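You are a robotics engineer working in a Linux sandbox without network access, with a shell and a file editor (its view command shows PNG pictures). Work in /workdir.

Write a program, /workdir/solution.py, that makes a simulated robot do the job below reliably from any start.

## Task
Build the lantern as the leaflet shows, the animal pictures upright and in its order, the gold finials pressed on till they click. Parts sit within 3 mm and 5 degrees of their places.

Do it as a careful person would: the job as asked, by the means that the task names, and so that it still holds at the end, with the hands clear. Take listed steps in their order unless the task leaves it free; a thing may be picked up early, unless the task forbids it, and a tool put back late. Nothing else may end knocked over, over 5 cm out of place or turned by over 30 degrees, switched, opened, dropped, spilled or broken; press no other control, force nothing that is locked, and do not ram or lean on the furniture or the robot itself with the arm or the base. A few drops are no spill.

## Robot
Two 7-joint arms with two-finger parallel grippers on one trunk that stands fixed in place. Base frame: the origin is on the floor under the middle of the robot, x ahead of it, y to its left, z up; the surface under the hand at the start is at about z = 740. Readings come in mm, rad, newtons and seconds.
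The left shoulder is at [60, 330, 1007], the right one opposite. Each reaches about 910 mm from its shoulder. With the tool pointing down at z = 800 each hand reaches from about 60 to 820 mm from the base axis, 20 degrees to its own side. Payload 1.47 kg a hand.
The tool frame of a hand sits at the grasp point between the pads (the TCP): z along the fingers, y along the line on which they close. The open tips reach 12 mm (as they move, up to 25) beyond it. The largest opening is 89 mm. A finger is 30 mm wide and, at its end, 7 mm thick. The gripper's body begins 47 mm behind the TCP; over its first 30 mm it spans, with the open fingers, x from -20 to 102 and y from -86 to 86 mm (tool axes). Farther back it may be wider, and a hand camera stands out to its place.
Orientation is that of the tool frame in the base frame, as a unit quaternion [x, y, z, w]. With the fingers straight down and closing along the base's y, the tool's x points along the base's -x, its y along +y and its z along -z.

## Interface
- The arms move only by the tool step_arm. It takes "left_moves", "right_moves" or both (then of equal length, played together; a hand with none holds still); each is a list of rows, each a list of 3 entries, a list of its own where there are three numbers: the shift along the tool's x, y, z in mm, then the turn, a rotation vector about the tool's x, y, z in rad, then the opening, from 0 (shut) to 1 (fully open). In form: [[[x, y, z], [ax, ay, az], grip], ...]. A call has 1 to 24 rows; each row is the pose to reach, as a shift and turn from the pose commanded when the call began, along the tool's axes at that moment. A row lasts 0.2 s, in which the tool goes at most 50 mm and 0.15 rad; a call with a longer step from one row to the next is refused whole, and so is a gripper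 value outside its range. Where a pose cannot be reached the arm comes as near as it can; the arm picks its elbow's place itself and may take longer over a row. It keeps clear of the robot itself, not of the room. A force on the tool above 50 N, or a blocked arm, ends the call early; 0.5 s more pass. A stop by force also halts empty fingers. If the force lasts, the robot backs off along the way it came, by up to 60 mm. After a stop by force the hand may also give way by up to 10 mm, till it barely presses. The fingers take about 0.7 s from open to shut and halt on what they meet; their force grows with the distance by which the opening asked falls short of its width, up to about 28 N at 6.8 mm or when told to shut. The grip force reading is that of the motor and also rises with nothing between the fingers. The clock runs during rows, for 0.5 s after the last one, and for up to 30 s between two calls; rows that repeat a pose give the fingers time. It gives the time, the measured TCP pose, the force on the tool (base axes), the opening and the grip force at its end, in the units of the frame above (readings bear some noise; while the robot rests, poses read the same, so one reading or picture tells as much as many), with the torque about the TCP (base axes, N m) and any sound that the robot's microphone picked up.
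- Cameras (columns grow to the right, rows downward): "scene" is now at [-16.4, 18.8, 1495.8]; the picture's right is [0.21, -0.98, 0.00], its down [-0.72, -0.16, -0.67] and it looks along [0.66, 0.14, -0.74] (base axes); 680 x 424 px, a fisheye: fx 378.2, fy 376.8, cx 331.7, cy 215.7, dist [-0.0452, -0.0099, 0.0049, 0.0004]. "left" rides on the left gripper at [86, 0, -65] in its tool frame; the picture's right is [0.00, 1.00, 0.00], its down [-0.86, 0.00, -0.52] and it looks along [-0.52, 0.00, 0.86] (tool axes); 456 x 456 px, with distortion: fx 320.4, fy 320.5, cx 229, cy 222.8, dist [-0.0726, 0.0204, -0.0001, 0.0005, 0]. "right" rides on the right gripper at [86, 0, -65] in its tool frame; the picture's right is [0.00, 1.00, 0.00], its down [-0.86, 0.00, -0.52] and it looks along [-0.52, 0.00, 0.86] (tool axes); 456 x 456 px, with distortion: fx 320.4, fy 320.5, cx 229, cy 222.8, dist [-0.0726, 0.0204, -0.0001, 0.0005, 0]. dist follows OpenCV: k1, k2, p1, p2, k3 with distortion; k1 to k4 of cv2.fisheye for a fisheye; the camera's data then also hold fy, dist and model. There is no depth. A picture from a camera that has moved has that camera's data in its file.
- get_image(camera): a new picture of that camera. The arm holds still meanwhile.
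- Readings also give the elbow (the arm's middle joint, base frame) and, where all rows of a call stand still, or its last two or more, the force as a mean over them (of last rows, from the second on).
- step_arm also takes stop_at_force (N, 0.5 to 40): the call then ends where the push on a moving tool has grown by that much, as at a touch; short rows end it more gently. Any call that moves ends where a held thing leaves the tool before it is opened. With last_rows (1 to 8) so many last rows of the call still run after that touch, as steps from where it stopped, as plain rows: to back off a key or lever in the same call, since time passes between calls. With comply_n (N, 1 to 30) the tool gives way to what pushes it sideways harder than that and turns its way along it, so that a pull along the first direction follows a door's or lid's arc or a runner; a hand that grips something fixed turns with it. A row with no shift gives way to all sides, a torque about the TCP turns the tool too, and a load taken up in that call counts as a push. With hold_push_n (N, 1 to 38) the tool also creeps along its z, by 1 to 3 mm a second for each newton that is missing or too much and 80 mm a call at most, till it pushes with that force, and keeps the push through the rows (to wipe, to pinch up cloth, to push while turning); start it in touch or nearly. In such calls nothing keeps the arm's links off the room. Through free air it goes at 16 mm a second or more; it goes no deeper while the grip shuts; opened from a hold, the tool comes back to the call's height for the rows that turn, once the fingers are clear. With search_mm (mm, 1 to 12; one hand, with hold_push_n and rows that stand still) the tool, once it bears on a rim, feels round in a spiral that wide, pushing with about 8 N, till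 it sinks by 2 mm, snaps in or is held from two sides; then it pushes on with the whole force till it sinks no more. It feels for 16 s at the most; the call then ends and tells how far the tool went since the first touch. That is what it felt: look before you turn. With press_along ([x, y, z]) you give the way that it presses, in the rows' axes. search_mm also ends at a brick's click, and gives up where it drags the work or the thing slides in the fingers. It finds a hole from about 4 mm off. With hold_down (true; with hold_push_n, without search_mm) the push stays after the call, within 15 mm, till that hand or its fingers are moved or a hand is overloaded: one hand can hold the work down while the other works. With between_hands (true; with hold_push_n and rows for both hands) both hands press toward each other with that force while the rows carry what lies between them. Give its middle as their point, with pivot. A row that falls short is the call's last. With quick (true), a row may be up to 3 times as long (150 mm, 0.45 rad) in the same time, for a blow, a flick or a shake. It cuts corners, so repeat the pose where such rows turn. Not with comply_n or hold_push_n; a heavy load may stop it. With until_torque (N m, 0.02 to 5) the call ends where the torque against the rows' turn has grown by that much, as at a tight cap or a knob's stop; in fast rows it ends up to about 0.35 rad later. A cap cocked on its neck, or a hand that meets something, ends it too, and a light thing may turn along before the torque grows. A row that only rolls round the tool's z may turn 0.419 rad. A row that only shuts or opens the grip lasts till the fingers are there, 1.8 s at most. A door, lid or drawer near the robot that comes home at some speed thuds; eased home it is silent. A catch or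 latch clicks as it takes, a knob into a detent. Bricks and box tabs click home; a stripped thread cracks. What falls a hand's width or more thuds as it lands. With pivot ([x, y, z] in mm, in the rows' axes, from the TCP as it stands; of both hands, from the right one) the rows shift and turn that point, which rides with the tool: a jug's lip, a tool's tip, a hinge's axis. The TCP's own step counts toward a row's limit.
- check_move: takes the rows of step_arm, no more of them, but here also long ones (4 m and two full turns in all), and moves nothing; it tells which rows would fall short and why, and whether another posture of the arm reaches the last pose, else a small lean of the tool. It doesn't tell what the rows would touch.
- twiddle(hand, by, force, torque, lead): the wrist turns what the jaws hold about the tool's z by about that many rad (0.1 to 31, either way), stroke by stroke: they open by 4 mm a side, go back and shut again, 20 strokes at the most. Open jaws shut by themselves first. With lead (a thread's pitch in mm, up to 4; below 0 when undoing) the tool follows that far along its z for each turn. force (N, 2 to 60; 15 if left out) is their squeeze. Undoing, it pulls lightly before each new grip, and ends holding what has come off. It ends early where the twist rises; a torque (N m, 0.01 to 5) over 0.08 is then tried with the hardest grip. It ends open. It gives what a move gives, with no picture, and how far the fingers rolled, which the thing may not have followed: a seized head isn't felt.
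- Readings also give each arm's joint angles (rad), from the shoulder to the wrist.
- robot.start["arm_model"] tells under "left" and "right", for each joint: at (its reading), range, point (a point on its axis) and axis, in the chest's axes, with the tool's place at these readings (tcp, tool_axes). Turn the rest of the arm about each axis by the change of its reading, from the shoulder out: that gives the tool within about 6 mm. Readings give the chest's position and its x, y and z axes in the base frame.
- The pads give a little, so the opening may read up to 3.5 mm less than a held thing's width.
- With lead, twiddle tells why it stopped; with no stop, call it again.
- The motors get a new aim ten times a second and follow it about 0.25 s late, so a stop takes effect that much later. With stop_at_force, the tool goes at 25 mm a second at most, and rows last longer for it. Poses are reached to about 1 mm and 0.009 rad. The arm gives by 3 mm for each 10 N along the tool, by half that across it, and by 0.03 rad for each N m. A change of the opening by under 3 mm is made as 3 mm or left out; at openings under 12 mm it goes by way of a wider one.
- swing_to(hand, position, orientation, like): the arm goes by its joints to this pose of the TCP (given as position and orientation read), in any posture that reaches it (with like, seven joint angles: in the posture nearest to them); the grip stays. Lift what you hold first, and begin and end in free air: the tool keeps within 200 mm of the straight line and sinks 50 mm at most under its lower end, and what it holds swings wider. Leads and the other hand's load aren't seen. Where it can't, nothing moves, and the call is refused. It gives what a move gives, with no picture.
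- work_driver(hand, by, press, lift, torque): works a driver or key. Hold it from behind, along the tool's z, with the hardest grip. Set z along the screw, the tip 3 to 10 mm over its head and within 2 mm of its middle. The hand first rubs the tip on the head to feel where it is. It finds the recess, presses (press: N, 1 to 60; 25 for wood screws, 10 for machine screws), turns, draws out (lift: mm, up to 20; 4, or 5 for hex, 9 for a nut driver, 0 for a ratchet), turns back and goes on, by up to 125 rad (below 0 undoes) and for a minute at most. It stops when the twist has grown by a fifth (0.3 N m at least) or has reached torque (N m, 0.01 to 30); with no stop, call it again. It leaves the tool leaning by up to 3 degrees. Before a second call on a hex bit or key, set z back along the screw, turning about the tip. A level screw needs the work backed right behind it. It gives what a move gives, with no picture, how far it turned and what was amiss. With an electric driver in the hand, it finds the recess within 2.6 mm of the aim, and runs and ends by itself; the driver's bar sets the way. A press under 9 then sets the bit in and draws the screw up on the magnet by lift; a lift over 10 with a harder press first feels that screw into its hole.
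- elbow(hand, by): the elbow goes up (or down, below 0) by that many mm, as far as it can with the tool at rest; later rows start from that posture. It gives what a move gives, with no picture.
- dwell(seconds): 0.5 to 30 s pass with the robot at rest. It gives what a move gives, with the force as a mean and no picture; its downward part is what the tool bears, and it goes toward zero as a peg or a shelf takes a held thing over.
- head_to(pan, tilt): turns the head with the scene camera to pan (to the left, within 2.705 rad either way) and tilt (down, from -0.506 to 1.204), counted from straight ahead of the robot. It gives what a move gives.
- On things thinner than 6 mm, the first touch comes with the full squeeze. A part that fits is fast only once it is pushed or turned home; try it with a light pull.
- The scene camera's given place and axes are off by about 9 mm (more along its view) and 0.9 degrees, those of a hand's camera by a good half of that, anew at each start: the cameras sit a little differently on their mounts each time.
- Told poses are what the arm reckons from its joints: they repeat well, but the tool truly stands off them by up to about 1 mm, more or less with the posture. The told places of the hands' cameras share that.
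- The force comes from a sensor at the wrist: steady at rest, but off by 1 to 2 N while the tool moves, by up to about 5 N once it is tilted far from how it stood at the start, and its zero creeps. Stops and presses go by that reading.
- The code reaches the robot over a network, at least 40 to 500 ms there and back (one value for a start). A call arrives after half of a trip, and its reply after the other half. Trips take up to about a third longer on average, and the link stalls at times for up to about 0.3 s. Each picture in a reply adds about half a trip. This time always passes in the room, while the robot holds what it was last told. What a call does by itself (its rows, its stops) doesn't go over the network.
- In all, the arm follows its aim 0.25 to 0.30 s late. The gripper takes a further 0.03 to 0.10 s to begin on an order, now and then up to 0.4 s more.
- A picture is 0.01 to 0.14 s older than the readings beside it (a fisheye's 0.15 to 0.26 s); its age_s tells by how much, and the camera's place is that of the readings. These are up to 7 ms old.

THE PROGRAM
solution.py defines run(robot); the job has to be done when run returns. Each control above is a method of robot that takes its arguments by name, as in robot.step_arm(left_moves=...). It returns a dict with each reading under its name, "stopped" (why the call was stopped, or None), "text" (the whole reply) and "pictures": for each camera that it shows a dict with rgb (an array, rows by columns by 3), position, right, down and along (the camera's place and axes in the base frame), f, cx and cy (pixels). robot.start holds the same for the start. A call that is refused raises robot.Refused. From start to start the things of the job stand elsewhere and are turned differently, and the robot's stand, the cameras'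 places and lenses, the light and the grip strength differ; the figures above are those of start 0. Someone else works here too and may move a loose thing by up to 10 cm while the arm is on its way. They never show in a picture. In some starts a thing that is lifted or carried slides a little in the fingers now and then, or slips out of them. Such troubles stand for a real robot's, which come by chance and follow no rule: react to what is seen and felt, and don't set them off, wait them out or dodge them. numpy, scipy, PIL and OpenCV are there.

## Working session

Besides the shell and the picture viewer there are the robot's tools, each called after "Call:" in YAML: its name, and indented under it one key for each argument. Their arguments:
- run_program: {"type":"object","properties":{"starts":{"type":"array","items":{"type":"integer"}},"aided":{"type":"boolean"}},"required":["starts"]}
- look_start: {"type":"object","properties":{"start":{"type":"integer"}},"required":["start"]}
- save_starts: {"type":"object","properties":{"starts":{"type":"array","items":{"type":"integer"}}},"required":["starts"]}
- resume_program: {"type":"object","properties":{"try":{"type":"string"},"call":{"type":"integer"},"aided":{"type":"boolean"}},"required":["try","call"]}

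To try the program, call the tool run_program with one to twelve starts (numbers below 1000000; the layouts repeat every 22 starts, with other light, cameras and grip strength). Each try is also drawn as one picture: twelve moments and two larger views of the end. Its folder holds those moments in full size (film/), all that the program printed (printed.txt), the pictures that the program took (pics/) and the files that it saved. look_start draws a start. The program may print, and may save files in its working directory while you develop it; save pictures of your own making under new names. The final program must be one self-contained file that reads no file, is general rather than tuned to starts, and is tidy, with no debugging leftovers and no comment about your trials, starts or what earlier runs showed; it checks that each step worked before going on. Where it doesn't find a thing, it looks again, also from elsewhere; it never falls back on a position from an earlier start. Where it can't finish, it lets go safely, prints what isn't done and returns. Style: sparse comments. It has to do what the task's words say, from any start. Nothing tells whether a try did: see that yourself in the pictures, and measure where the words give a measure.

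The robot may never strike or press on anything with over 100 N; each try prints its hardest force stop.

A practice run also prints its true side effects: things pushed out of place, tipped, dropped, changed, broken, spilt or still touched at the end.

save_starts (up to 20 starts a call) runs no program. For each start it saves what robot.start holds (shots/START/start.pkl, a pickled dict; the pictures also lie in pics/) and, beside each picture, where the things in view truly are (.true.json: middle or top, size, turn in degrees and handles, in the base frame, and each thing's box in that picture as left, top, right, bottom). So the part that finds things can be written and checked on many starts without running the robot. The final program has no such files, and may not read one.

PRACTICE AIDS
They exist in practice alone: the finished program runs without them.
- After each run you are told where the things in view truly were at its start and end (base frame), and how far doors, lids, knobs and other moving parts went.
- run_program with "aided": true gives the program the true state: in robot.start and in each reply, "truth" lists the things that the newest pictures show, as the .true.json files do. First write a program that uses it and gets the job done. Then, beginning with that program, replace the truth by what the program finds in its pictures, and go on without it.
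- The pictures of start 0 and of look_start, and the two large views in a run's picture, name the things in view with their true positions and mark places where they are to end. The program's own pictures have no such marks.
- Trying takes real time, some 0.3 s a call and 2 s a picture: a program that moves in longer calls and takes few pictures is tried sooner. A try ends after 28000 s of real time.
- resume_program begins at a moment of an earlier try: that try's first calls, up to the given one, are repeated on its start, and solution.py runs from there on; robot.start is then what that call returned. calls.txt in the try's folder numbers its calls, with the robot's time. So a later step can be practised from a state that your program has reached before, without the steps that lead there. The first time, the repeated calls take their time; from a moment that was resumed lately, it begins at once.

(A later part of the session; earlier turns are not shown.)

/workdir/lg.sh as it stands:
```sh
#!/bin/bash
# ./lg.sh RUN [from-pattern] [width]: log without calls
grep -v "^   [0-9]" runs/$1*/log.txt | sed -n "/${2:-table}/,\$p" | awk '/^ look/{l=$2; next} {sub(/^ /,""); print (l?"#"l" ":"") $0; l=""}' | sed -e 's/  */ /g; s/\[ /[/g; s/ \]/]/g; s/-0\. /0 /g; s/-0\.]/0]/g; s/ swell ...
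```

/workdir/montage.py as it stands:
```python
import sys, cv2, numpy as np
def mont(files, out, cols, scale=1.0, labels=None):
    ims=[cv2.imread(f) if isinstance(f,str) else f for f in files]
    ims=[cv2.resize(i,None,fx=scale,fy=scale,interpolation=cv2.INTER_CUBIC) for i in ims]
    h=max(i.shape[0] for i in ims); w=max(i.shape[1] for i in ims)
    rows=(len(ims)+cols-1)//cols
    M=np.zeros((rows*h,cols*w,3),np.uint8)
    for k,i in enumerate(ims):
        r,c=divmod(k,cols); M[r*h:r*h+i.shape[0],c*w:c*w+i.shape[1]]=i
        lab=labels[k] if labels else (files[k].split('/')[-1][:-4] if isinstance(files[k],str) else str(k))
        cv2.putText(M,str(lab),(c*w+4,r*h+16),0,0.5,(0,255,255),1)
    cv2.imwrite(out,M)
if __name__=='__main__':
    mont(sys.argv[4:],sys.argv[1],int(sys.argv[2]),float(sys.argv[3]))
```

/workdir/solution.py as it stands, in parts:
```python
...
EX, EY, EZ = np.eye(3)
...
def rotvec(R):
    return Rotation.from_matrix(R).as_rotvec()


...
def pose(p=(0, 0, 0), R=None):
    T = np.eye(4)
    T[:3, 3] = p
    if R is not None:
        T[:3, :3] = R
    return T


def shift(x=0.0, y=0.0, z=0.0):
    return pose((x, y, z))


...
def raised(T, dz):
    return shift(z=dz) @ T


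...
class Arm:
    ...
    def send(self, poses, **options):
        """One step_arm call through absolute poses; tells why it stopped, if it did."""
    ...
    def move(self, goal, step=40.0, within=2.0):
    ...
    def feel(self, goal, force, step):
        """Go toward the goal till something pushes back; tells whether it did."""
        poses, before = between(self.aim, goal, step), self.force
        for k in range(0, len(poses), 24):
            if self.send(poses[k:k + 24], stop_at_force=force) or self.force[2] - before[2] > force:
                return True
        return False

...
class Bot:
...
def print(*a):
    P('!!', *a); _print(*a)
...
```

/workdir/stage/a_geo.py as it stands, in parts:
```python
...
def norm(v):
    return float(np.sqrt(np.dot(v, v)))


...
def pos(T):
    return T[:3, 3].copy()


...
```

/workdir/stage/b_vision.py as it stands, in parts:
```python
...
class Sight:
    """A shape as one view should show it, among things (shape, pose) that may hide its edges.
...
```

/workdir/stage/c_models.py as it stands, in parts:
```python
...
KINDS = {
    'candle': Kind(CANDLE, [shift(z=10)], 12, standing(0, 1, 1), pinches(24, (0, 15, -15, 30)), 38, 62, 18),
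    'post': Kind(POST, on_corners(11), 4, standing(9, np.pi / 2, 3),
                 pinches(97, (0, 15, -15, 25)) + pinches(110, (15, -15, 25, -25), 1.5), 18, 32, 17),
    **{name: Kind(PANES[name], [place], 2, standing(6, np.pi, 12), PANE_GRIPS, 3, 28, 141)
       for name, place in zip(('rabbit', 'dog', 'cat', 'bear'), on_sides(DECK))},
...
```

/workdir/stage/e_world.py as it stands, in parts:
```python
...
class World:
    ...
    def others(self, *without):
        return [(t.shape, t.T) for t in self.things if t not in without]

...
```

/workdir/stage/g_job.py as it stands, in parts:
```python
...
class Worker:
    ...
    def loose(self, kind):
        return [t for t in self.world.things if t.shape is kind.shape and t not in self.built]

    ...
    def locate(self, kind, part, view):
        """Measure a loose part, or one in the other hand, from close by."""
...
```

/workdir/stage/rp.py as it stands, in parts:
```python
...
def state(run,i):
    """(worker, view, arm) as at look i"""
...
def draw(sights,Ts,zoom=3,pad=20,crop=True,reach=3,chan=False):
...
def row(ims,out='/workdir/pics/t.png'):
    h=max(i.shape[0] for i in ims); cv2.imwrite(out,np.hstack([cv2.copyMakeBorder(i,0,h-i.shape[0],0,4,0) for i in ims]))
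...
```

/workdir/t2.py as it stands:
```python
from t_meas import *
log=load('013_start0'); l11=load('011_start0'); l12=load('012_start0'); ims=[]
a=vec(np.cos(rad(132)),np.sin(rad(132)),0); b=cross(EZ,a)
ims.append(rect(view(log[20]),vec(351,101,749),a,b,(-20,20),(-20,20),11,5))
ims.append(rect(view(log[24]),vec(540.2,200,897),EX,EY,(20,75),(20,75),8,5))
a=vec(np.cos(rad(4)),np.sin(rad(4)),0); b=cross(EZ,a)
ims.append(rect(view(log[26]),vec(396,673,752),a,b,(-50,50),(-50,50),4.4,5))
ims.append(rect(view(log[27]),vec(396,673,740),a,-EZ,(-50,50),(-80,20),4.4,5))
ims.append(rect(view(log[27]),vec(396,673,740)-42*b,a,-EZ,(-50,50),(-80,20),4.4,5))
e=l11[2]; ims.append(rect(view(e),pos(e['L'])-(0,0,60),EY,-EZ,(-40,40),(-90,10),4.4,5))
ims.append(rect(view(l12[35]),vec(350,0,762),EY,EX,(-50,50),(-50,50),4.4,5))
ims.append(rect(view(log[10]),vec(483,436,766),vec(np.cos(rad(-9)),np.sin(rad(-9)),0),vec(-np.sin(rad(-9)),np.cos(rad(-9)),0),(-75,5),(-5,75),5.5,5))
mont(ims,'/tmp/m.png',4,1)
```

```bash
cd /workdir && cat stage/t1.py stage/t2.py && ls runs | tail -12 && ./lg.sh 023_start103 PLAN 170 | head -150
```

```text
from rp import *
for i in (19,22,25,28,33,38,41):
    out=[]
    for d in (0,3,7,11):
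        w,v,a=state('022',i); p=a.part; m=p.middle; p.T=raised(p.T,d); w.measure_held(a,v); out.append(p.middle-m)
    print(i,NAMES[id(p.shape)],truth(v,p.shape,p.T)['centre']-m,*out)
from rp import *
ims=[]
for run,i in (('023_start0',22),('023_start0',28),('023_start101',22),('023_start101',28),('023_start103',22),('023_start103',28)):
    w,v,a=state(run,i); p=a.part
    if p is None: print('none',run,i); continue
    im=draw([Sight(v,p.shape,w.world.others(p),True)],[p.T],zoom=8,crop=False)
    u,vv=(455-v.project(apply(p.T,(0,0,0)))[0]).astype(int)*8
    ims.append(im[vv-200:vv+260,u-150:u+150])
row(ims)
021_start234
021_start235
021_start236
021_start237
021_start238
021_start239
021_start240
021_start241
022_start0
023_start0
023_start101
023_start103
PLAN candle [652. -289.] -> [591. 100.] ['r0:0.0', 'r0:0.2'] 1s call 64 real 135
#18 FIT locate candle 0.97 137 moved [-1.3 -1.8 0.1] deg [0. 0. -2.2] sw 0.97 ERR [1.9 -0.9 -13.9]
#19 HELD candle 0.62 143 moved [1.2 0.5 1.7] deg [-1.2 0. 0.] ERR [-0.4 -0.2 -10.9] was ERR [-1.6 -0.7 -12.7]
LANTERN 0.96 520 [-0.6 -0.2 1.5] 0.06 deg sw 0.09 -> [590.5 100.1] 0.13
LOWER candle from 22 short 0.8 off [-0.1 0.5]
#20 LANTERN 0.97 569 [-0.1 -0.1 1.2] -0.03 deg sw 0.13 -> [590.4 100.] 0.10
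FIT inspect candle 0.96 93 moved [1. 1.3 3.6] deg [0.3 0.4 0.1] sw 0.07 ERR [1.4 0.3 -9.2]
PLAN post [728. 210.] -> [642. 152.] ['l0:0.0', 'l0:0.0'] 2s call 83 real 186
#21 FIT locate post 0.83 101 moved [-0.4 -0.9 0] deg [0. 0. -0.6] sw -0.35 ERR [0.2 -0.3 0]
#22 HELD post 0.50 199 moved [1.2 0.1 0.7] deg [-0.1 0 0] ERR [0.9 0.5 0.7] was ERR [-0.3 0.3 0]
LANTERN 0.98 359 [-0.3 -0.2 0.3] -0.15 deg sw 0.17 -> [590.1 99.8] -0.04
LOWER post from 21 short 0.5 off [0.4 0.1]
#23 LANTERN 0.94 464 [0. -0.2 0.5] 0.08 deg sw 0.01 -> [590.1 99.7] 0.03
FIT inspect post 0.82 141 moved [-0.3 0. 0] deg [-0.1 -0.3 -0.1] sw -0.17 ERR [-0.2 -0.3 0.5]
PLAN post [729. 260.] -> [642. 48.] ['l0:0.0', 'l0:0.0'] 1s call 105 real 223
#24 FIT locate post 0.88 115 moved [-0.2 -0.9 0] deg [0. 0. 0.2] sw -0.36 ERR [-0.3 -0.3 0]
#25 HELD post 0.54 213 moved [0.9 -0.1 0.8] deg [-0.1 0 0.] ERR [0.1 -0.6 1.3] was ERR [-0.8 -0.5 0.5]
LANTERN 0.96 390 [-0.6 0.3 0.1] -0.09 deg sw 0.38 -> [589.5 100.] -0.06
LOWER post from 21 short 1.0 off [0.9 -0.3]
#26 LANTERN 0.85 477 [0.2 0.3 -0.1] -0.09 deg sw 0.27 -> [589.7 100.3] -0.15
FIT inspect post 0.83 141 moved [0 -0.3 0.1] deg [-0.1 0 -0.1] sw -0.00 ERR [-0.4 -0.1 0.1]
PLAN post [730. 309.] -> [538. 152.] ['l0:0.0', 'l0:0.0'] 0s call 127 real 261
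#27 FIT locate post 0.92 152 moved [0 -0.9 0] deg [0. 0. 0.5] sw -0.38 ERR [0.2 -0.4 0]
#28 HELD post 0.46 178 moved [0.6 0.2 1.1] deg [-0.1 -0.1 0.] ERR [0.7 -0.2 1.3] was ERR [0.1 -0.4 0.2]
LANTERN 1.00 330 [0.6 -0.5 0.3] 0.15 deg sw 0.10 -> [590.3 99.8] 0.00
LOWER post from 21 short 14.9 off [0.4 -0.4]
#29 HELD post 0.53 200 moved [-0.3 -0.3 -0.3] deg [0.1 0. 0] ERR [0.3 0.1 0.2] was ERR [0.6 0.4 0.5]
LOWER post from 19 short 14.9 off [-0.2 -0.5]
#30 HELD post 0.57 223 moved [-0.9 0. -0.5] deg [0.1 -0.1 0.] ERR [-0.5 -0.4 0.1] was ERR [0.4 -0.4 0.6]
LOWER post from 19 short -0.5 off [0.9 -0.6]
#31 LANTERN 0.95 420 [-0.2 -0.3 0.4] 0.05 deg sw -0.05 -> [590.1 99.5] 0.05
FIT inspect post 0.91 150 moved [-0.4 -0.1 -1.] deg [-0.2 -0.6 0] sw -0.45 ERR [-0.3 -0.7 -0.6]
PLAN post [726. 160.] -> [538. 47.] ['l1:0.6', 'l1:0.0'] 0s call 161 real 317
#32 FIT locate post 0.88 105 moved [-0.2 -0.1 0] deg [0. 0. -0.6] sw -0.37 ERR [0.1 0.4 0]
#33 HELD post 0.75 206 moved [0.9 -0.1 1.3] deg [0.3 0. 0] ERR [0. -0.3 1.2] was ERR [-0.8 -0.2 -0.1]
LANTERN 0.93 524 [-0.1 0.6 0.] -0.01 deg sw 0.07 -> [590. 100.1] 0.04
LOWER post from 21 short 1.2 off [0.1 -0.3]
#34 LANTERN 0.89 584 [-0.2 0.1 -0.4] 0.07 deg sw 0.12 -> [589.8 100.1] 0.11
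FIT inspect post 0.85 102 moved [-0.2 0 -0.6] deg [-0.3 -0.1 0.1] sw -0.16 ERR [-0.3 0. -1.]
PLAN rabbit [673. 558.] -> [538. 100.] ['l0:0.0', 'l0:0.0'] 0s call 182 real 358
#35 FIT locate rabbit 0.67 129 moved [3.1 -0.1 0] deg [-2.4 0. 0.2] sw -0.02 ERR [-0.4 -0.8 0]
#36 HELD rabbit 0.34 127 moved [-0.2 -0.9 -0.4] deg [-0.1 0 0.1] ERR [-0.5 -1. -0.4] was ERR [-0.4 -0.2 0.1]
LANTERN 0.89 484 [0.2 -0.2 0.1] -0.04 deg sw -0.05 -> [589.9 99.9] 0.07
LOWER rabbit from 145 short -0.9 off [0.4 -0.4]
#37 LANTERN 0.87 703 [0.2 0.1 0.2] -0.10 deg sw -0.03 -> [590.1 100.] -0.03
FIT inspect rabbit 0.95 75 moved [-0.1 0 6.] deg [0.3 0 0.4] sw -0.04 ERR [0. -1. 6.2]
PLAN dog [689. 440.] -> [590. 48.] ['l0:0.0', 'l0:0.0'] 0s call 208 real 418
#38 FIT locate dog 0.86 179 moved [1. -0.6 -0.1] deg [-2.6 0 -0.8] sw -0.09 ERR [-0.2 0.3 -0.1]
#39 HELD dog 0.80 203 moved [0.8 -0.1 0.2] deg [0.1 0 -0.1] ERR [0.5 -0.2 0.5] was ERR [-0.3 -0.1 0.3]
LANTERN 0.88 473 [-0.2 -0.1 0.2] 0.15 deg sw -0.01 -> [590. 99.8] 0.12
LOWER dog from 145 short 0.1 off [0.9 0.4]
#40 LANTERN 0.90 700 [0.2 0.1 0.2] 0.04 deg sw -0.03 -> [590.1 99.9] 0.16
FIT inspect dog 0.96 73 moved [0. -0.4 6.] deg [0.8 0 0.2] sw -0.08 ERR [-0.7 -0.5 6.2]
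PLAN cat [724. -128.] -> [642. 100.] ['r5:1.5', 'r5:4.7'] 0s call 230 real 479
#41 FIT locate cat 0.91 119 moved [1.2 -1. 0] deg [-1.3 0 0.7] sw -0.05 ERR [-1.4 -0.9 0]
#42 HELD cat 0.65 127 moved [0.2 0.7 -0.5] deg [0.3 0. 0.] ERR [0.1 -0.2 -0.3] was ERR [-0.1 -0.9 0.2]
LANTERN 0.88 266 [0.4 -0.2 0.3] -0.06 deg sw 0.17 -> [590.5 99.8] 0.11
LOWER cat from 145 short -0.6 off [-0.2 -0.3]
#43 LANTERN 0.84 401 [0.1 -0.2 0.1] -0.07 deg sw 0.27 -> [590.6 99.6] 0.03
FIT inspect cat 0.77 122 moved [-0.3 0 6.] deg [-0.2 0. 0.2] sw 0.04 ERR [1.3 0.6 6.2]
PLAN bear [728. -246.] -> [591. 152.] ['r5:1.5', 'r5:4.7'] 0s call 256 real 552
#44 FIT locate bear 0.90 181 moved [1.5 -2.9 0] deg [0.2 0. 0.2] sw 0.01 ERR [0.1 -0.6 0]
#45 HELD bear 0.63 112 moved [0.7 0. -0.2] deg [-0.4 0 -0.1] ERR [-0.7 -0.3 -0.6] was ERR [-1.4 -0.3 -0.3]
LANTERN 0.88 264 [0.1 0.4 0.3] -0.06 deg sw 0.39 -> [590.7 100.1] -0.03
LOWER bear from 145 short -0.5 off [0.2 1.1]
#46 LANTERN 0.85 414 [-0.1 -0.1 0.3] -0.10 deg sw 0.60 -> [590.6 99.9] -0.13
FIT inspect bear 0.70 111 moved [0 -0.2 6.] deg [0.1 0 -0.4] sw 0.03 ERR [0.7 -0.2 6.3]
PLAN rail [524. -124.] -> [539. 100.] ['l0:0.0', 'l0:0.0'] 1s call 280 real 625
#47 FIT locate rail 0.70 148 moved [-3.6 -6.2 0] deg [0. 0. 0.5] sw -0.11 ERR [-2.6 -5. 0]
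#48 HELD rail 0.47 72 moved [-0.2 0.2 -13.5] deg [-0.6 0. 0.2] ERR [-0.8 -5.6 -13.3] was ERR [-0.6 -5.8 0.2]
LANTERN 0.89 370 [-0.6 -0.5 0.3] 0.24 deg sw -0.19 -> [590. 99.5] 0.11
LOWER rail from 49 short 30.9 off [0.8 0.1]
#49 HELD rail 0.42 58 moved [0.2 -0.3 -0.7] deg [0 0 0] ERR [0. -5.9 -14.6] was ERR [-0.2 -5.6 -13.9]
LOWER rail from 34 short 29.6 off [0.5 0.3]
#50 HELD rail 0.47 56 moved [0.1 0.2 0.3] deg [0. 0. 0.1] ERR [0.4 -6. -14.4] was ERR [0.3 -6.2 -14.7]
LOWER rail from 34 short 8.4 off [0.5 -0.2]
#51 LANTERN 0.89 458 [-0.2 0.2 -0.1] -0.23 deg sw 0.01 -> [589.8 99.7] -0.13
FIT inspect rail 0.89 63 moved [-0.2 0. 0.1] deg [0 0 0.] sw 0.03 ERR [-0.4 -1.2 -11.9]
PLAN rail [427. 50.] -> [590. 48.] ['l0:0.0', 'l0:0.0'] 1s call 318 real 689
#52 FIT locate rail 1.00 189 moved [-1. -0.1 0] deg [0. 0. 0] sw -0.48 ERR [-0.3 -0.2 0]
#53 HELD rail 0.76 155 moved [0.8 0.1 -1.] deg [-0.8 0 0.1] ERR [1.5 -0.2 -0.9] was ERR [0.7 -0.3 0.1]
LANTERN 0.84 325 [0.2 0.3 0.1] 0.23 deg sw 0.13 -> [590.1 99.9] 0.10
LOWER rail from 49 short -1.3 off [0.6 -0.8]
#54 LANTERN 0.86 419 [-0.2 -0.3 0.5] -0.15 deg sw -0.05 -> [589.9 99.6] -0.05
FIT inspect rail 0.63 35 moved [0. -0.5 -0.3] deg [-0.1 0. 0.6] sw -0.09 ERR [0.9 -0.9 0.2]
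PLAN rail [585. -212.] -> [590. 152.] ['r1:0.6', 'r1:0.0'] 0s call 340 real 734
#55 FIT locate rail 0.71 168 moved [-0.1 -0.7 0] deg [0. 0. -0.4] sw -0.20 ERR [0.6 -2. 0]
#56 HELD rail 0.81 204 moved [0.8 0.1 0.] deg [-0.2 0 0.1] ERR [-1.3 0.7 0.2] was ERR [-2.2 0.6 0.2]
LANTERN 0.77 294 [1.3 0.7 0.4] 0.05 deg sw 0.42 -> [591.2 100.3] 0.00
LOWER rail from 49 short 23.2 off [0.6 0]
#57 HELD rail 0.89 140 moved [-0.3 0. -0.6] deg [0. 0. 0] ERR [-1.5 0.6 0.1] was ERR [-1.2 0.6 0.7]
LOWER rail from 27 short 22.5 off [1. 0.9]
#58 HELD rail 0.84 122 moved [-0.4 0. -0.2] deg [0. 0 0] ERR [-1.9 0.1 -0.2] was ERR [-1.6 0.1 0.]
LOWER rail from 26 short 22.1 off [0.9 1.1]
#59 HELD rail 0.88 141 moved [0 0 -0.3] deg [0.1 0. 0.] ERR [-2.4 0.1 -0.6] was ERR [-2.4 0.1 -0.3]
LOWER rail from 26 short 22.0 off [1.2 1.2]
#60 HELD rail 0.88 114 moved [-0.1 -0.1 0] deg [0. 0 0.] ERR [-1.7 0.6 -0.5] was ERR [-1.6 0.6 -0.5]
LOWER rail from 26 short 21.3 off [1.3 0.9]
#61 HELD rail 0.85 109 moved [-0.1 0. 0] deg [0. 0 0] ERR [-1.5 0.6 -1.2] was ERR [-1.4 0.6 -1.2]
LOWER rail from 25 short 21.6 off [0.9 0.2]
#62 HELD rail 0.86 114 moved [0 0 0] deg [0. 0. -0.1] ERR [-1.4 0.1 -0.6] was ERR [-1.3 0.2 -0.5]
LOWER rail from 26 short -1.2 off [0.2 0.3]
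#63 LANTERN 0.82 367 [-0.2 -0.1 0.7] 0.03 deg sw 0.25 -> [591.1 100.2] 0.04
FIT inspect rail 0.91 87 moved [0 -0.3 14.] deg [0.1 0 0.2] sw -0.01 ERR [0 -0.1 14.7]
PLAN rail [789. -173.] -> [643. 100.] ['r2:5.5', 'r2:0.0'] 0s call 401 real 859
#64 FIT locate rail 0.58 65 moved [0.1 -1. 0] deg [0. 0. -1.7] sw -0.17 ERR [2.4 -0.4 0]
!! rail: the fingers met something on their way down
PLAN rail [789. -174.] -> [643. 100.] ['r2:5.4', 'r2:0.0'] 0s call 410 real 871
#65 FIT locate rail 0.73 106 moved [-1.3 -0.4 0] deg [0. 0. 1.8] sw -0.27 ERR [1.1 -0.8 -0.1]
!! rail: the fingers met something on their way down
PLAN rail [788. -175.] -> [643. 100.] ['r2:5.9', 'r2:0.0'] 0s call 416 real 879
#66 FIT locate rail 0.68 104 moved [0.2 0 0] deg [0. 0. 0.1] sw -0.25 ERR [1.3 -0.8 -0.1]
#67 HELD rail 0.64 146 moved [0.1 0 0.9] deg [0 0. -0.1] ERR [0. -1.2 -0.2] was ERR [-0.1 -1.1 -1.1]
LANTERN 0.85 253 [0.2 -0.1 0.6] 0.12 deg sw 0.01 -> [591.3 100.1] 0.15
LOWER rail from 49 short -0.9 off [0 0]
#68 LANTERN 0.87 332 [-0.9 -0.3 0.9] -0.16 deg sw 0.19 -> [590.4 99.8] -0.01
FIT inspect rail 0.92 101 moved [0.4 -0.4 14.2] deg [0.1 0 0.1] sw 0.04 ERR [0.7 -1.7 15.1]
PLAN frame [469. 275.] -> [590. 100.] ['r0:1.8', 'r0:0.0'] 0s call 434 real 912
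#69 FIT locate frame 0.54 187 moved [0.8 1.5 0.] deg [0. 0. 0.6] sw 0.07 ERR [1. 1. 0.]
#70 HELD frame 0.46 175 moved [0. 0.3 0.9] deg [0.2 -0.1 0.1] ERR [0.4 -0.6 0.6] was ERR [0.4 -1. -0.3]
LANTERN 0.83 217 [0.4 0.7 0.7] 0.15 deg sw -0.13 -> [590.8 100.5] 0.14
LOWER frame from 26 short 22.3 off [-0.5 1.3]
#71 HELD frame 0.46 155 moved [0.1 0 -0.1] deg [0. -0.1 0.1] ERR [1. 0 0.9] was ERR [0.9 0 1.]
LOWER frame from 26 short 0.5 off [1.2 0.5]
#72 LANTERN 0.78 412 [0.5 -0.6 0.5] -0.02 deg sw 0.73 -> [591.2 99.9] 0.12
FIT inspect frame 0.75 303 moved [0 -0.2 0.4] deg [-0.3 -1.1 0.] sw -0.22 ERR [1.2 -1.3 0.8]
PLAN finial [579. 260.] -> [539. 48.] ['r2:7.6', 'r2:2.2'] 14s call 464 real 978
#73 FIT locate finial 0.70 45 moved [0.4 0.1 0] deg [-0.4 0. 0] sw -0.14 ERR [0.6 0.2 0]
!! finial: no free way for the right arm
!! not finished: no free way for the right arm
END real 1003 calls 474
```

View /workdir/start0/pics/000_scene.png

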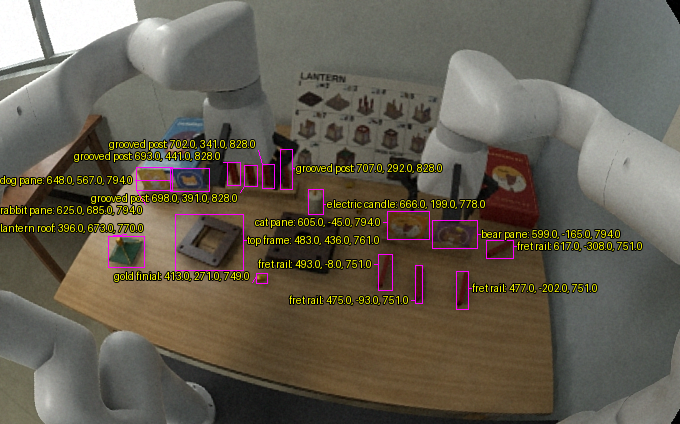

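```bash
cd /workdir/stage && grep -h -B1 "FIT locate rail" ../runs/023_start*/log.txt | grep -v "^--" | cut -c1-140; cat > t3.py <<'E'
from rp import *
ims=[]
for run,i in (('023_start103',47),('023_start103',52),('023_start103',55),('023_start103',64)):
    w,v,a=state(run,i)
    p=min(w.loose(KINDS['rail']),key=lambda t:norm(t.middle-pos(a.at)))
    T=w.locate(KINDS['rail'],p,v)
    ims.append(draw([Sight(v,p.shape,w.world.others(p),True)],[T],zoom=4,pad=25))
row(ims)
E
python3 t3.py
```

```text
 look 45 left call 278
 FIT locate rail 0.61 121 moved [-5.4 -0.1  0. ] deg [ 0.   0.  -0.8] swell -0.06 ERR [-5.7  0.1  0. ]
 look 54 left call 333
 FIT locate rail 0.67 148 moved [-5.3  0.9  0. ] deg [0. 0. 0.] swell -0.04 ERR [-5.1  1.1  0. ]
 look 47 left call 301
 FIT locate rail 1.00 199 moved [-0.3 -0.4 -0.1] deg [0.  0.  0.3] swell -0.49 ERR [-1.  -2.  -0.1]
 look 50 left call 321
 FIT locate rail 0.93 179 moved [-0.6 -2.1 -0.1] deg [0.  0.  0.2] swell -0.40 ERR [-1.  -1.1 -0.1]
 look 55 left call 353
 FIT locate rail 0.53 96 moved [-5.6 -2.7  0. ] deg [0.  0.  0.4] swell 0.03 ERR [-6.1 -3.4  0. ]
 look 47 left call 288
 FIT locate rail 0.70 148 moved [-3.6 -6.2 -0. ] deg [0.  0.  0.5] swell -0.11 ERR [-2.6 -5.  -0. ]
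 look 52 left call 323
 FIT locate rail 1.00 189 moved [-1.  -0.1 -0. ] deg [ 0.  0. -0.] swell -0.48 ERR [-0.3 -0.2 -0. ]
 look 55 right call 346
 FIT locate rail 0.71 168 moved [-0.1 -0.7 -0. ] deg [ 0.   0.  -0.4] swell -0.20 ERR [ 0.6 -2.  -0. ]
 look 64 right call 406
 FIT locate rail 0.58 65 moved [ 0.1 -1.  -0. ] deg [ 0.   0.  -1.7] swell -0.17 ERR [ 2.4 -0.4 -0. ]
 look 65 right call 413
 FIT locate rail 0.73 106 moved [-1.3 -0.4 -0. ] deg [0.  0.  1.8] swell -0.27 ERR [ 1.1 -0.8 -0.1]
 look 66 right call 419
 FIT locate rail 0.68 104 moved [ 0.2 -0.  -0. ] deg [0.  0.  0.1] swell -0.25 ERR [ 1.3 -0.8 -0.1]
```

View /workdir/pics/t.png

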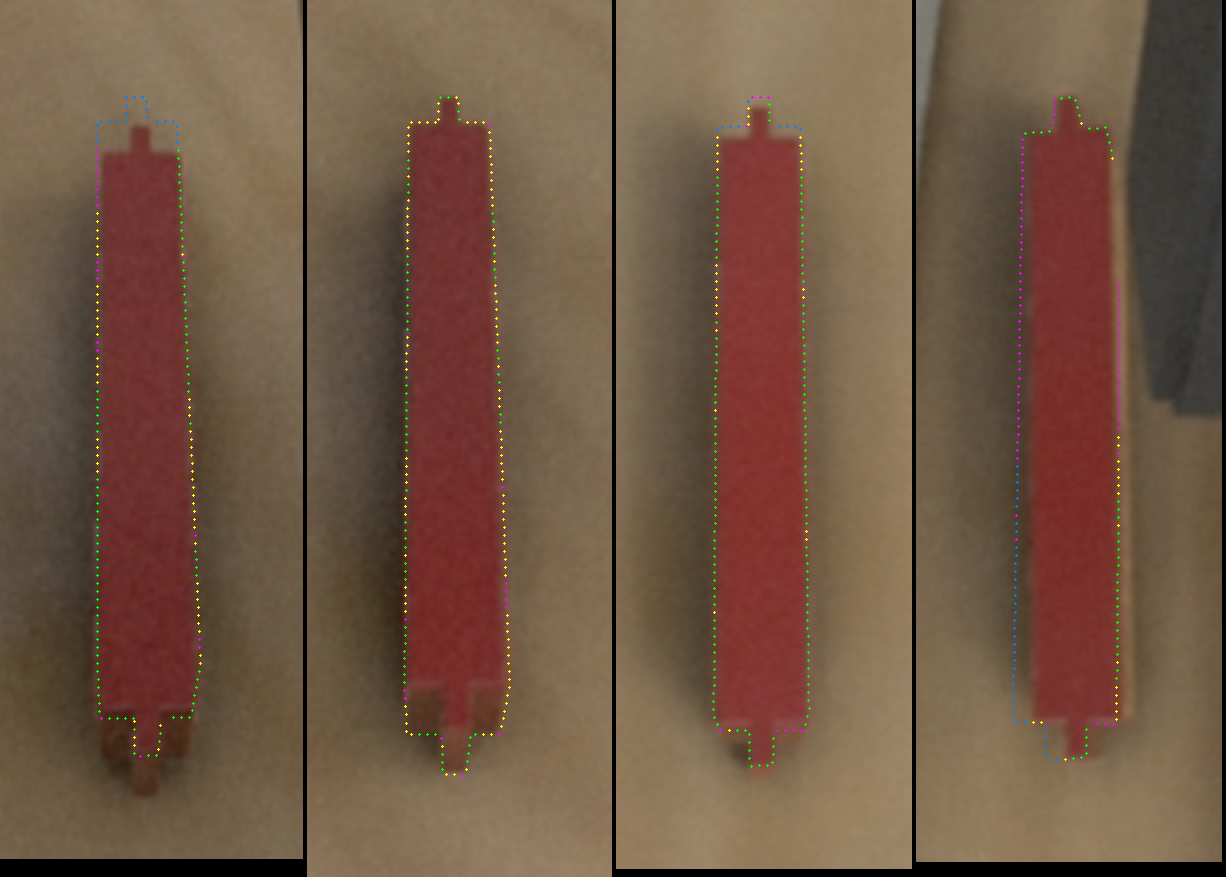

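```bash
cd /workdir && grep -n "search_mm\|hold_push\|comply" *.py old/*.py | grep -v solution.py | cut -c1-220; grep -l "search_mm" runs/*/calls.txt; ls runs | head -30; awk '/PLAN rail \[ 585/,/look 60/' runs/023_start103/log.txt | cut -c1-170
```

```text
e6.py:25:    r=L.send([L.aim]*5,hold_push_n=36); P(r['text'][-400:]); P('>>> pressed',L.at[2,3]-25-897)
003_start14
004_start0
005_start0
006_start0
007_start0
008_start0
009_start0
009_start14
009_start3
009_start9
010_start0
011_start0
012_start0
013_start0
014_start0
015_start0
016_start100
016_start101
016_start102
016_start103
016_start104
016_start105
016_start106
016_start107
017_start100
017_start101
017_start103
017_start104
017_start105
017_start106
PLAN rail [ 585. -212.] -> [590. 152.] ['r1:0.6', 'r1:0.0'] 0s call 340 real 734
   341 swing l 0  t586 [ 506.2  402.6 1076. ] F [ 0.  -0.3  0.1] g 22.8  
   342 swing l 0  t588 [ 260.   540.2 1100.9] F [0.2 0.3 0.3] g 22.8  
   343 swing r 0  t592 [ 584.7 -216.5  845.5] F [-0.1 -0.1 -0.4] g 14.0  
   344 step_ r 1  t593 [ 584.7 -216.5  845.5] F [ 0.   0.1 -0.1] g 30.0  
 look 55 right call 346
 FIT locate rail 0.71 168 moved [-0.1 -0.7 -0. ] deg [ 0.   0.  -0.4] swell -0.20 ERR [ 0.6 -2.  -0. ]
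   347 step_ r 1  t595 [ 584.5 -216.6  836.5] F [-0.3 -0.2 -0.1] g 30.0  
   348 step_ r 14 5 t599 [ 584.3 -217.6  770.4] F [-0.3 -0.1 -0.5] g 30.0  
   349 step_ r 1  t600 [ 584.3 -217.3  771.6] F [ 0.   0.  -0.2] g 12.0  
   350 step_ r 8  t602 [ 584.4 -217.4  846.1] F [-0.4  0.  -0.2] g 12.0  
   351 step_ r 2  t603 [ 583.7 -217.1  906.3] F [ 0.  -0.1 -0.7] g 12.0  
   352 swing r 0  t606 [635.3 -33.  968.3] F [-0.2 -0.5 -0.5] g 12.0  
   353 swing r 0  t608 [ 585.9  151.8 1025.7] F [-0.1  0.  -0.3] g 12.0  
   354 step_ r 2  t609 [585.5 151.5 965.8] F [-0.3 -0.3 -0.4] g 12.0  
 look 56 right call 356
 HELD rail 0.81 204 moved [0.8 0.1 0. ] deg [-0.2 -0.   0.1] ERR [-1.3  0.7  0.2] was ERR [-2.2  0.6  0.2]
 LANTERN 0.77 294 [1.3 0.7 0.4] 0.05 deg swell 0.42 -> [591.2 100.3] 0.00
   357 step_ r 3  t612 [586.  152.4 945. ] F [ 0.  -0.6 -0.3] g 12.0  
   358 step_ r 23 5 t616 [586.6 152.3 919.2] F [-0.5 -0.4  0.4] g 12.0 STOP 
 LOWER rail from 49 short 23.2 off [ 0.6 -0. ]
 look 57 right call 360
 HELD rail 0.89 140 moved [-0.3  0.  -0.6] deg [ 0.  0. -0.] ERR [-1.5  0.6  0.1] was ERR [-1.2  0.6  0.7]
   361 step_ r 1  t618 [585.5 152.2 922.7] F [-0.1  0.2 -0.5] g 12.0  
   362 step_ r 1  t619 [587.  153.  923.2] F [-0.4 -0.1 -0.4] g 12.0  
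   363 step_ r 2  t620 [588.1 152.  923.2] F [-0.2 -0.1 -0.3] g 12.0  
   364 step_ r 2  t621 [588.1 152.  923.2] F [-0.5 -0.2 -0.3] g 12.0  
   365 step_ r 14 5 t623 [588.3 153.1 919. ] F [-0.4 -0.4  0.8] g 12.0 STOP 
 LOWER rail from 27 short 22.5 off [1.  0.9]
 look 58 right call 367
 HELD rail 0.84 122 moved [-0.4  0.  -0.2] deg [ 0. -0. -0.] ERR [-1.9  0.1 -0.2] was ERR [-1.6  0.1  0. ]
   368 step_ r 1  t625 [586.9 151.1 922.9] F [-0.7 -0.2 -0.4] g 12.0  
   369 step_ r 1  t626 [585.7 151.6 923.6] F [-0.3 -0.1 -0.3] g 12.0  
   370 step_ r 2  t627 [585.6 152.8 923.4] F [-0.4 -0.3 -0.6] g 12.0  
   371 step_ r 2  t628 [585.6 152.8 923.5] F [-0.5 -0.4 -0.6] g 12.0  
   372 step_ r 14 5 t630 [586.3 153.2 918.9] F [-0.3 -0.1  0.5] g 12.0 STOP 
 LOWER rail from 26 short 22.1 off [0.9 1.1]
 look 59 right call 374
 HELD rail 0.88 141 moved [-0.  -0.  -0.3] deg [0.1 0.  0. ] ERR [-2.4  0.1 -0.6] was ERR [-2.4  0.1 -0.3]
   375 step_ r 1  t633 [584.5 150.8 922.6] F [-0.3 -0.2 -0.5] g 12.0  
   376 step_ r 1  t634 [586.7 153.6 922.9] F [-0.2 -0.5 -0.4] g 12.0  
   377 step_ r 14 8 t636 [587.9 154.5 919.1] F [-0.5 -0.2  0.7] g 12.0 STOP 
 LOWER rail from 26 short 22.0 off [1.2 1.2]
 look 60 right call 379
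```

```bash
cd /workdir && grep -n "" runs/023_start103/calls.txt | sed -n '355,359p' | cut -c1-200; awk '/PLAN post \[730/,/look 31/' runs/023_start103/log.txt | cut -c1-150 | tail -32; awk '/PLAN frame/,/look 72/' runs/023_start103/log.txt | cut -c1-150 | tail -22
```

```text
355:355 610.3 s dwell
356:356 610.4 s get_image
357:357 612.4 s step_arm
358:358 615.8 s step_arm
359:359 617.0 s dwell
 FIT locate post 0.92 152 moved [-0.  -0.9 -0. ] deg [0.  0.  0.5] swell -0.38 ERR [ 0.2 -0.4 -0. ]
   134 step_ l 1  t235 [730.5 308.8 936.6] F [-0.4  0.   0.4] g 32.0  
   135 step_ l 14 5 t239 [730.6 308.1 870.4] F [-0.1  0.   0.2] g 32.0  
   136 step_ l 1  t240 [730.6 308.1 870.7] F [-0.4 -0.2  0.4] g 18.0  
   137 step_ l 8  t242 [729.9 308.2 944.2] F [ 0.1  0.  -0.3] g 18.0  
   138 swing l 0  t244 [537.  152.4 974.3] F [-0.1 -0.1  0. ] g 18.0  
   139 step_ l 2  t246 [537.7 152.7 915.1] F [0.2 0.1 0. ] g 18.0  
 look 28 left call 141
 HELD post 0.46 178 moved [0.6 0.2 1.1] deg [-0.1 -0.1  0. ] ERR [ 0.7 -0.2  1.3] was ERR [ 0.1 -0.4  0.2]
 LANTERN 1.00 330 [ 0.6 -0.5  0.3] 0.15 deg swell 0.10 -> [590.3  99.8] 0.00
   142 step_ l 3  t249 [536.8 152.3 892.8] F [-0.4 -0.6 -0.1] g 18.0  
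   143 step_ l 2  t250 [536.9 151.2 892.7] F [-0.2  0.2 -0.1] g 18.0  
   144 step_ l 2  t251 [536.9 151.3 892.8] F [-0.2 -0.1  0. ] g 18.0  
   145 step_ l 12 5 t252 [537.5 151.3 886.8] F [-0.1  0.2 -0.3] g 18.0 STOP 
 LOWER post from 21 short 14.9 off [ 0.4 -0.4]
 look 29 left call 147
 HELD post 0.53 200 moved [-0.3 -0.3 -0.3] deg [ 0.1  0.  -0. ] ERR [0.3 0.1 0.2] was ERR [0.6 0.4 0.5]
   148 step_ l 1  t255 [537.1 151.5 891.4] F [-0.4  0.  -0.5] g 18.0  
   149 step_ l 1  t256 [539.8 151.7 891.3] F [-0.1 -0.2 -0.4] g 18.0  
   150 step_ l 2  t257 [539.5 151.7 891.2] F [-0.2 -0.2 -0.2] g 18.0  
   151 step_ l 2  t258 [539.7 150.3 891.1] F [-0.1 -0.1 -0.4] g 18.0  
   152 step_ l 11 5 t260 [539.8 150.6 887.1] F [-0.1  0.1 -0.3] g 18.0 STOP 
 LOWER post from 19 short 14.9 off [-0.2 -0.5]
 look 30 left call 154
 HELD post 0.57 223 moved [-0.9  0.  -0.5] deg [ 0.1 -0.1  0. ] ERR [-0.5 -0.4  0.1] was ERR [ 0.4 -0.4  0.6]
   155 step_ l 1  t262 [539.9 150.4 891.7] F [ 0.  -0.1  0. ] g 18.0  
   156 step_ l 1  t263 [537.3 152.3 891.7] F [-0.1  0.2 -0.1] g 18.0  
   157 step_ l 11 5 t266 [537.7 151.6 872.2] F [ 0.4 -0.1  0.3] g 18.0 STOP 
 LOWER post from 19 short -0.5 off [ 0.9 -0.6]
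   158 step_ l 1  t267 [537.7 151.5 872.2] F [-0.1 -0.2  0.4] g 29.2  
   159 step_ l 8  t270 [537.5 151.7 947.2] F [-0.1 -0.3 -0.1] g 29.2  
 look 31 left call 161
   445 step_ r 1  t735 [472.9 226.1 783. ] F [-2.1 -1.6  2.7] g 30.0  
   446 step_ r 8  t737 [472.8 225.7 856.8] F [-0.2 -0.7 -1.5] g 30.0  
   447 step_ r 4  t740 [449.1 194.3 988.4] F [-0.6 -0.3 -1. ] g 30.0  
   448 swing r 0  t742 [ 539.5  100.5 1021.2] F [ 0.1 -0.2 -1.2] g 30.0  
   449 step_ r 2  t743 [539.8 100.3 961.2] F [-0.3 -0.2 -1. ] g 30.0  
 look 70 right call 451
 HELD frame 0.46 175 moved [0.  0.3 0.9] deg [ 0.2 -0.1  0.1] ERR [ 0.4 -0.6  0.6] was ERR [ 0.4 -1.  -0.3]
 LANTERN 0.83 217 [0.4 0.7 0.7] 0.15 deg swell -0.13 -> [590.8 100.5] 0.14
   452 step_ r 3  t746 [539.3 100.5 939.9] F [ 0.  -0.4 -0.9] g 30.0  
   453 step_ r 2  t747 [540.3  99.3 939.3] F [-0.2 -0.5 -1.2] g 30.0  
   454 step_ r 2  t748 [539.  100.  939.3] F [ 0.  -0.5 -1. ] g 30.0  
   455 step_ r 14 5 t750 [539.3 101.1 936.2] F [-0.4 -0.4  0.8] g 30.0 STOP 
 LOWER frame from 26 short 22.3 off [-0.5  1.3]
 look 71 right call 457
 HELD frame 0.46 155 moved [ 0.1 -0.  -0.1] deg [ 0.  -0.1  0.1] ERR [ 1.  -0.   0.9] was ERR [ 0.9 -0.   1. ]
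   458 step_ r 1  t752 [539.9  99.  940. ] F [-0.2 -0.4 -1.4] g 30.0  
   459 step_ r 1  t753 [539.7 101.9 939.8] F [-0.2 -0.2 -1.2] g 30.0  
   460 step_ r 14 5 t757 [541.  102.2 914.6] F [ 0.2 -0.5  0. ] g 30.0 STOP 
 LOWER frame from 26 short 0.5 off [1.2 0.5]
   461 step_ r 1  t758 [540.  102.4 914.1] F [-0.8 -0.4 -0.6] g 41.2  
   462 step_ r 8  t760 [539.6 101.7 988.5] F [-0.1 -0.4 -0.9] g 41.2  
 look 72 right call 464
```

```bash
cd /workdir && cp solution.py /tmp/solution_keep.py && cat > stage/exp1.py <<'E'

np.set_printoptions(precision=2, suppress=True, linewidth=200)
def run(robot):
    out = open('log.txt', 'w')
    def P(*a): print(*a, file=out, flush=True)
    t = robot.start['time_s']
    name, xy, entry, key = ('left', (537.6, 151.9), 17, 'post') if t < 300 else ('right', (585.7, 151.9), 24, 'rail') if t < 650 else ('right', (540.5, 102), 22, 'frame')
    bot = Bot(robot); arm = {a.name: a for a in bot.arms}[name]; arm.opening = 0
    z0 = {'post': 893, 'rail': 924, 'frame': 940}[key]
    home = pose((*xy, z0), arm.at[:3, :3])
    last = {}
    orig = bot.call
    def call(n, **k):
        r = orig(n, **k); last['r'] = r; return r
    bot.call = call
    def show(tag):
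        r = last['r']
        extra = ' | '.join(l for l in r['text'].split('\n') if l and not l.startswith(('left', 'right', 'time_s', 'chest', 'head')))[:330]
        P(tag, 't%.1f' % r['time_s'], pos(arm.at) - pos(home), 'deg', np.degrees(rotvec(arm.at[:3, :3] @ home[:3, :3].T)).round(1), 'F', arm.force, 'M', r[name + '_moment'], extra)
    def truth():
        r = robot.get_image(camera=name); t = r['truth']; t = t['things'] if isinstance(t, dict) else t
        P('   truth', [(x['name'][-5:], x['centre']) for x in t if 480 < x['centre'][0] < 660 and 30 < x['centre'][1] < 170 and ('post' in x['name'] or key in x['name'])])
    arm.move(home, step=8); truth()
    for off in ((2, 0), (-2.2, 1), (0.5, -2.5), (-1.2, -1.2)):
        P('== offset', off)
        arm.move(shift(*off) @ home, step=3); show('above')
        arm.feel(raised(arm.aim, -35), 4, 2.5); show('touch')
        arm.send([arm.aim] * 3, hold_push_n=9, search_mm=4, press_along=(arm.aim[:3, :3].T @ -EZ).tolist()); show('search')
        bot.call('dwell', seconds=0.5); show('dwell'); truth()
        arm.aim = arm.at
        arm.send([raised(arm.aim, 2 * k) for k in range(1, 3)]); show('up4')
        arm.move(raised(arm.at, z0 - arm.at[2, 3]), step=5); show('up')
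E
cat stage/{a_geo,b_vision,c_models,d_arms}.py stage/exp1.py > solution.py
```

```text
(no output)
```

Call:
resume_program:
  try: "023_start103"
  call: 142
  aided: true

```text
start 103: the program ran to its end; ended at 342 s after 33 calls; force stops 0; side effects: ln post0 is still touched; picture: runs/024_start103/film.png
truly, at the start (base frame, mm): electric candle middle [649.0, -290.0, 778.0], turned -116.0 degrees; grooved post middle [730.0, 309.0, 828.0], turned -92.0 degrees; grooved post middle [729.0, 259.0, 828.0], turned -92.0 degrees; grooved post middle [727.0, 209.0, 828.0], turned -92.0 degrees; grooved post middle [726.0, 159.0, 828.0], turned -92.0 degrees; rabbit pane middle [677.0, 559.0, 794.0], turned -83.0 degrees; fret rail middle [787.0, -174.0, 751.0], turned -86.0 degrees; dog pane middle [691.0, 439.0, 794.0], turned -83.0 degrees; fret rail middle [523.0, -125.0, 751.0], turned -115.0 degrees; cat pane middle [727.0, -128.0, 794.0], turned -89.0 degrees; fret rail middle [426.0, 50.0, 751.0], turned -135.0 degrees; bear pane middle [729.0, -248.0, 794.0], turned -89.0 degrees; fret rail middle [584.0, -211.0, 751.0], turned -90.0 degrees; top frame middle [469.0, 276.0, 761.0], turned -87.0 degrees; lantern roof middle [563.0, 433.0, 770.0], turned -103.0 degrees; gold finial middle [620.0, -346.0, 749.0], turned -161.0 degrees
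truly, at the end (base frame, mm): electric candle middle [590.0, 101.0, 788.0], turned 128.0 degrees; grooved post middle [539.0, 153.0, 855.0], turned 179.0 degrees; grooved post middle [642.0, 48.0, 830.0], turned -180.0 degrees; grooved post middle [642.0, 152.0, 830.0], turned -180.0 degrees; rabbit pane middle [677.0, 559.0, 794.0], turned -83.0 degrees; fret rail middle [787.0, -174.0, 751.0], turned -86.0 degrees; dog pane middle [691.0, 439.0, 794.0], turned -83.0 degrees; fret rail middle [523.0, -125.0, 751.0], turned -115.0 degrees; cat pane middle [727.0, -128.0, 794.0], turned -89.0 degrees; fret rail middle [426.0, 50.0, 751.0], turned -135.0 degrees; bear pane middle [729.0, -248.0, 794.0], turned -89.0 degrees; fret rail middle [584.0, -211.0, 751.0], turned -90.0 degrees; top frame middle [469.0, 276.0, 761.0], turned -87.0 degrees; lantern roof middle [563.0, 433.0, 770.0], turned -103.0 degrees; gold finial middle [569.0, 253.0, 749.0], turned 37.0 degrees; lantern plinth middle [590.0, 100.0, 754.0], turned -90.0 degrees
```

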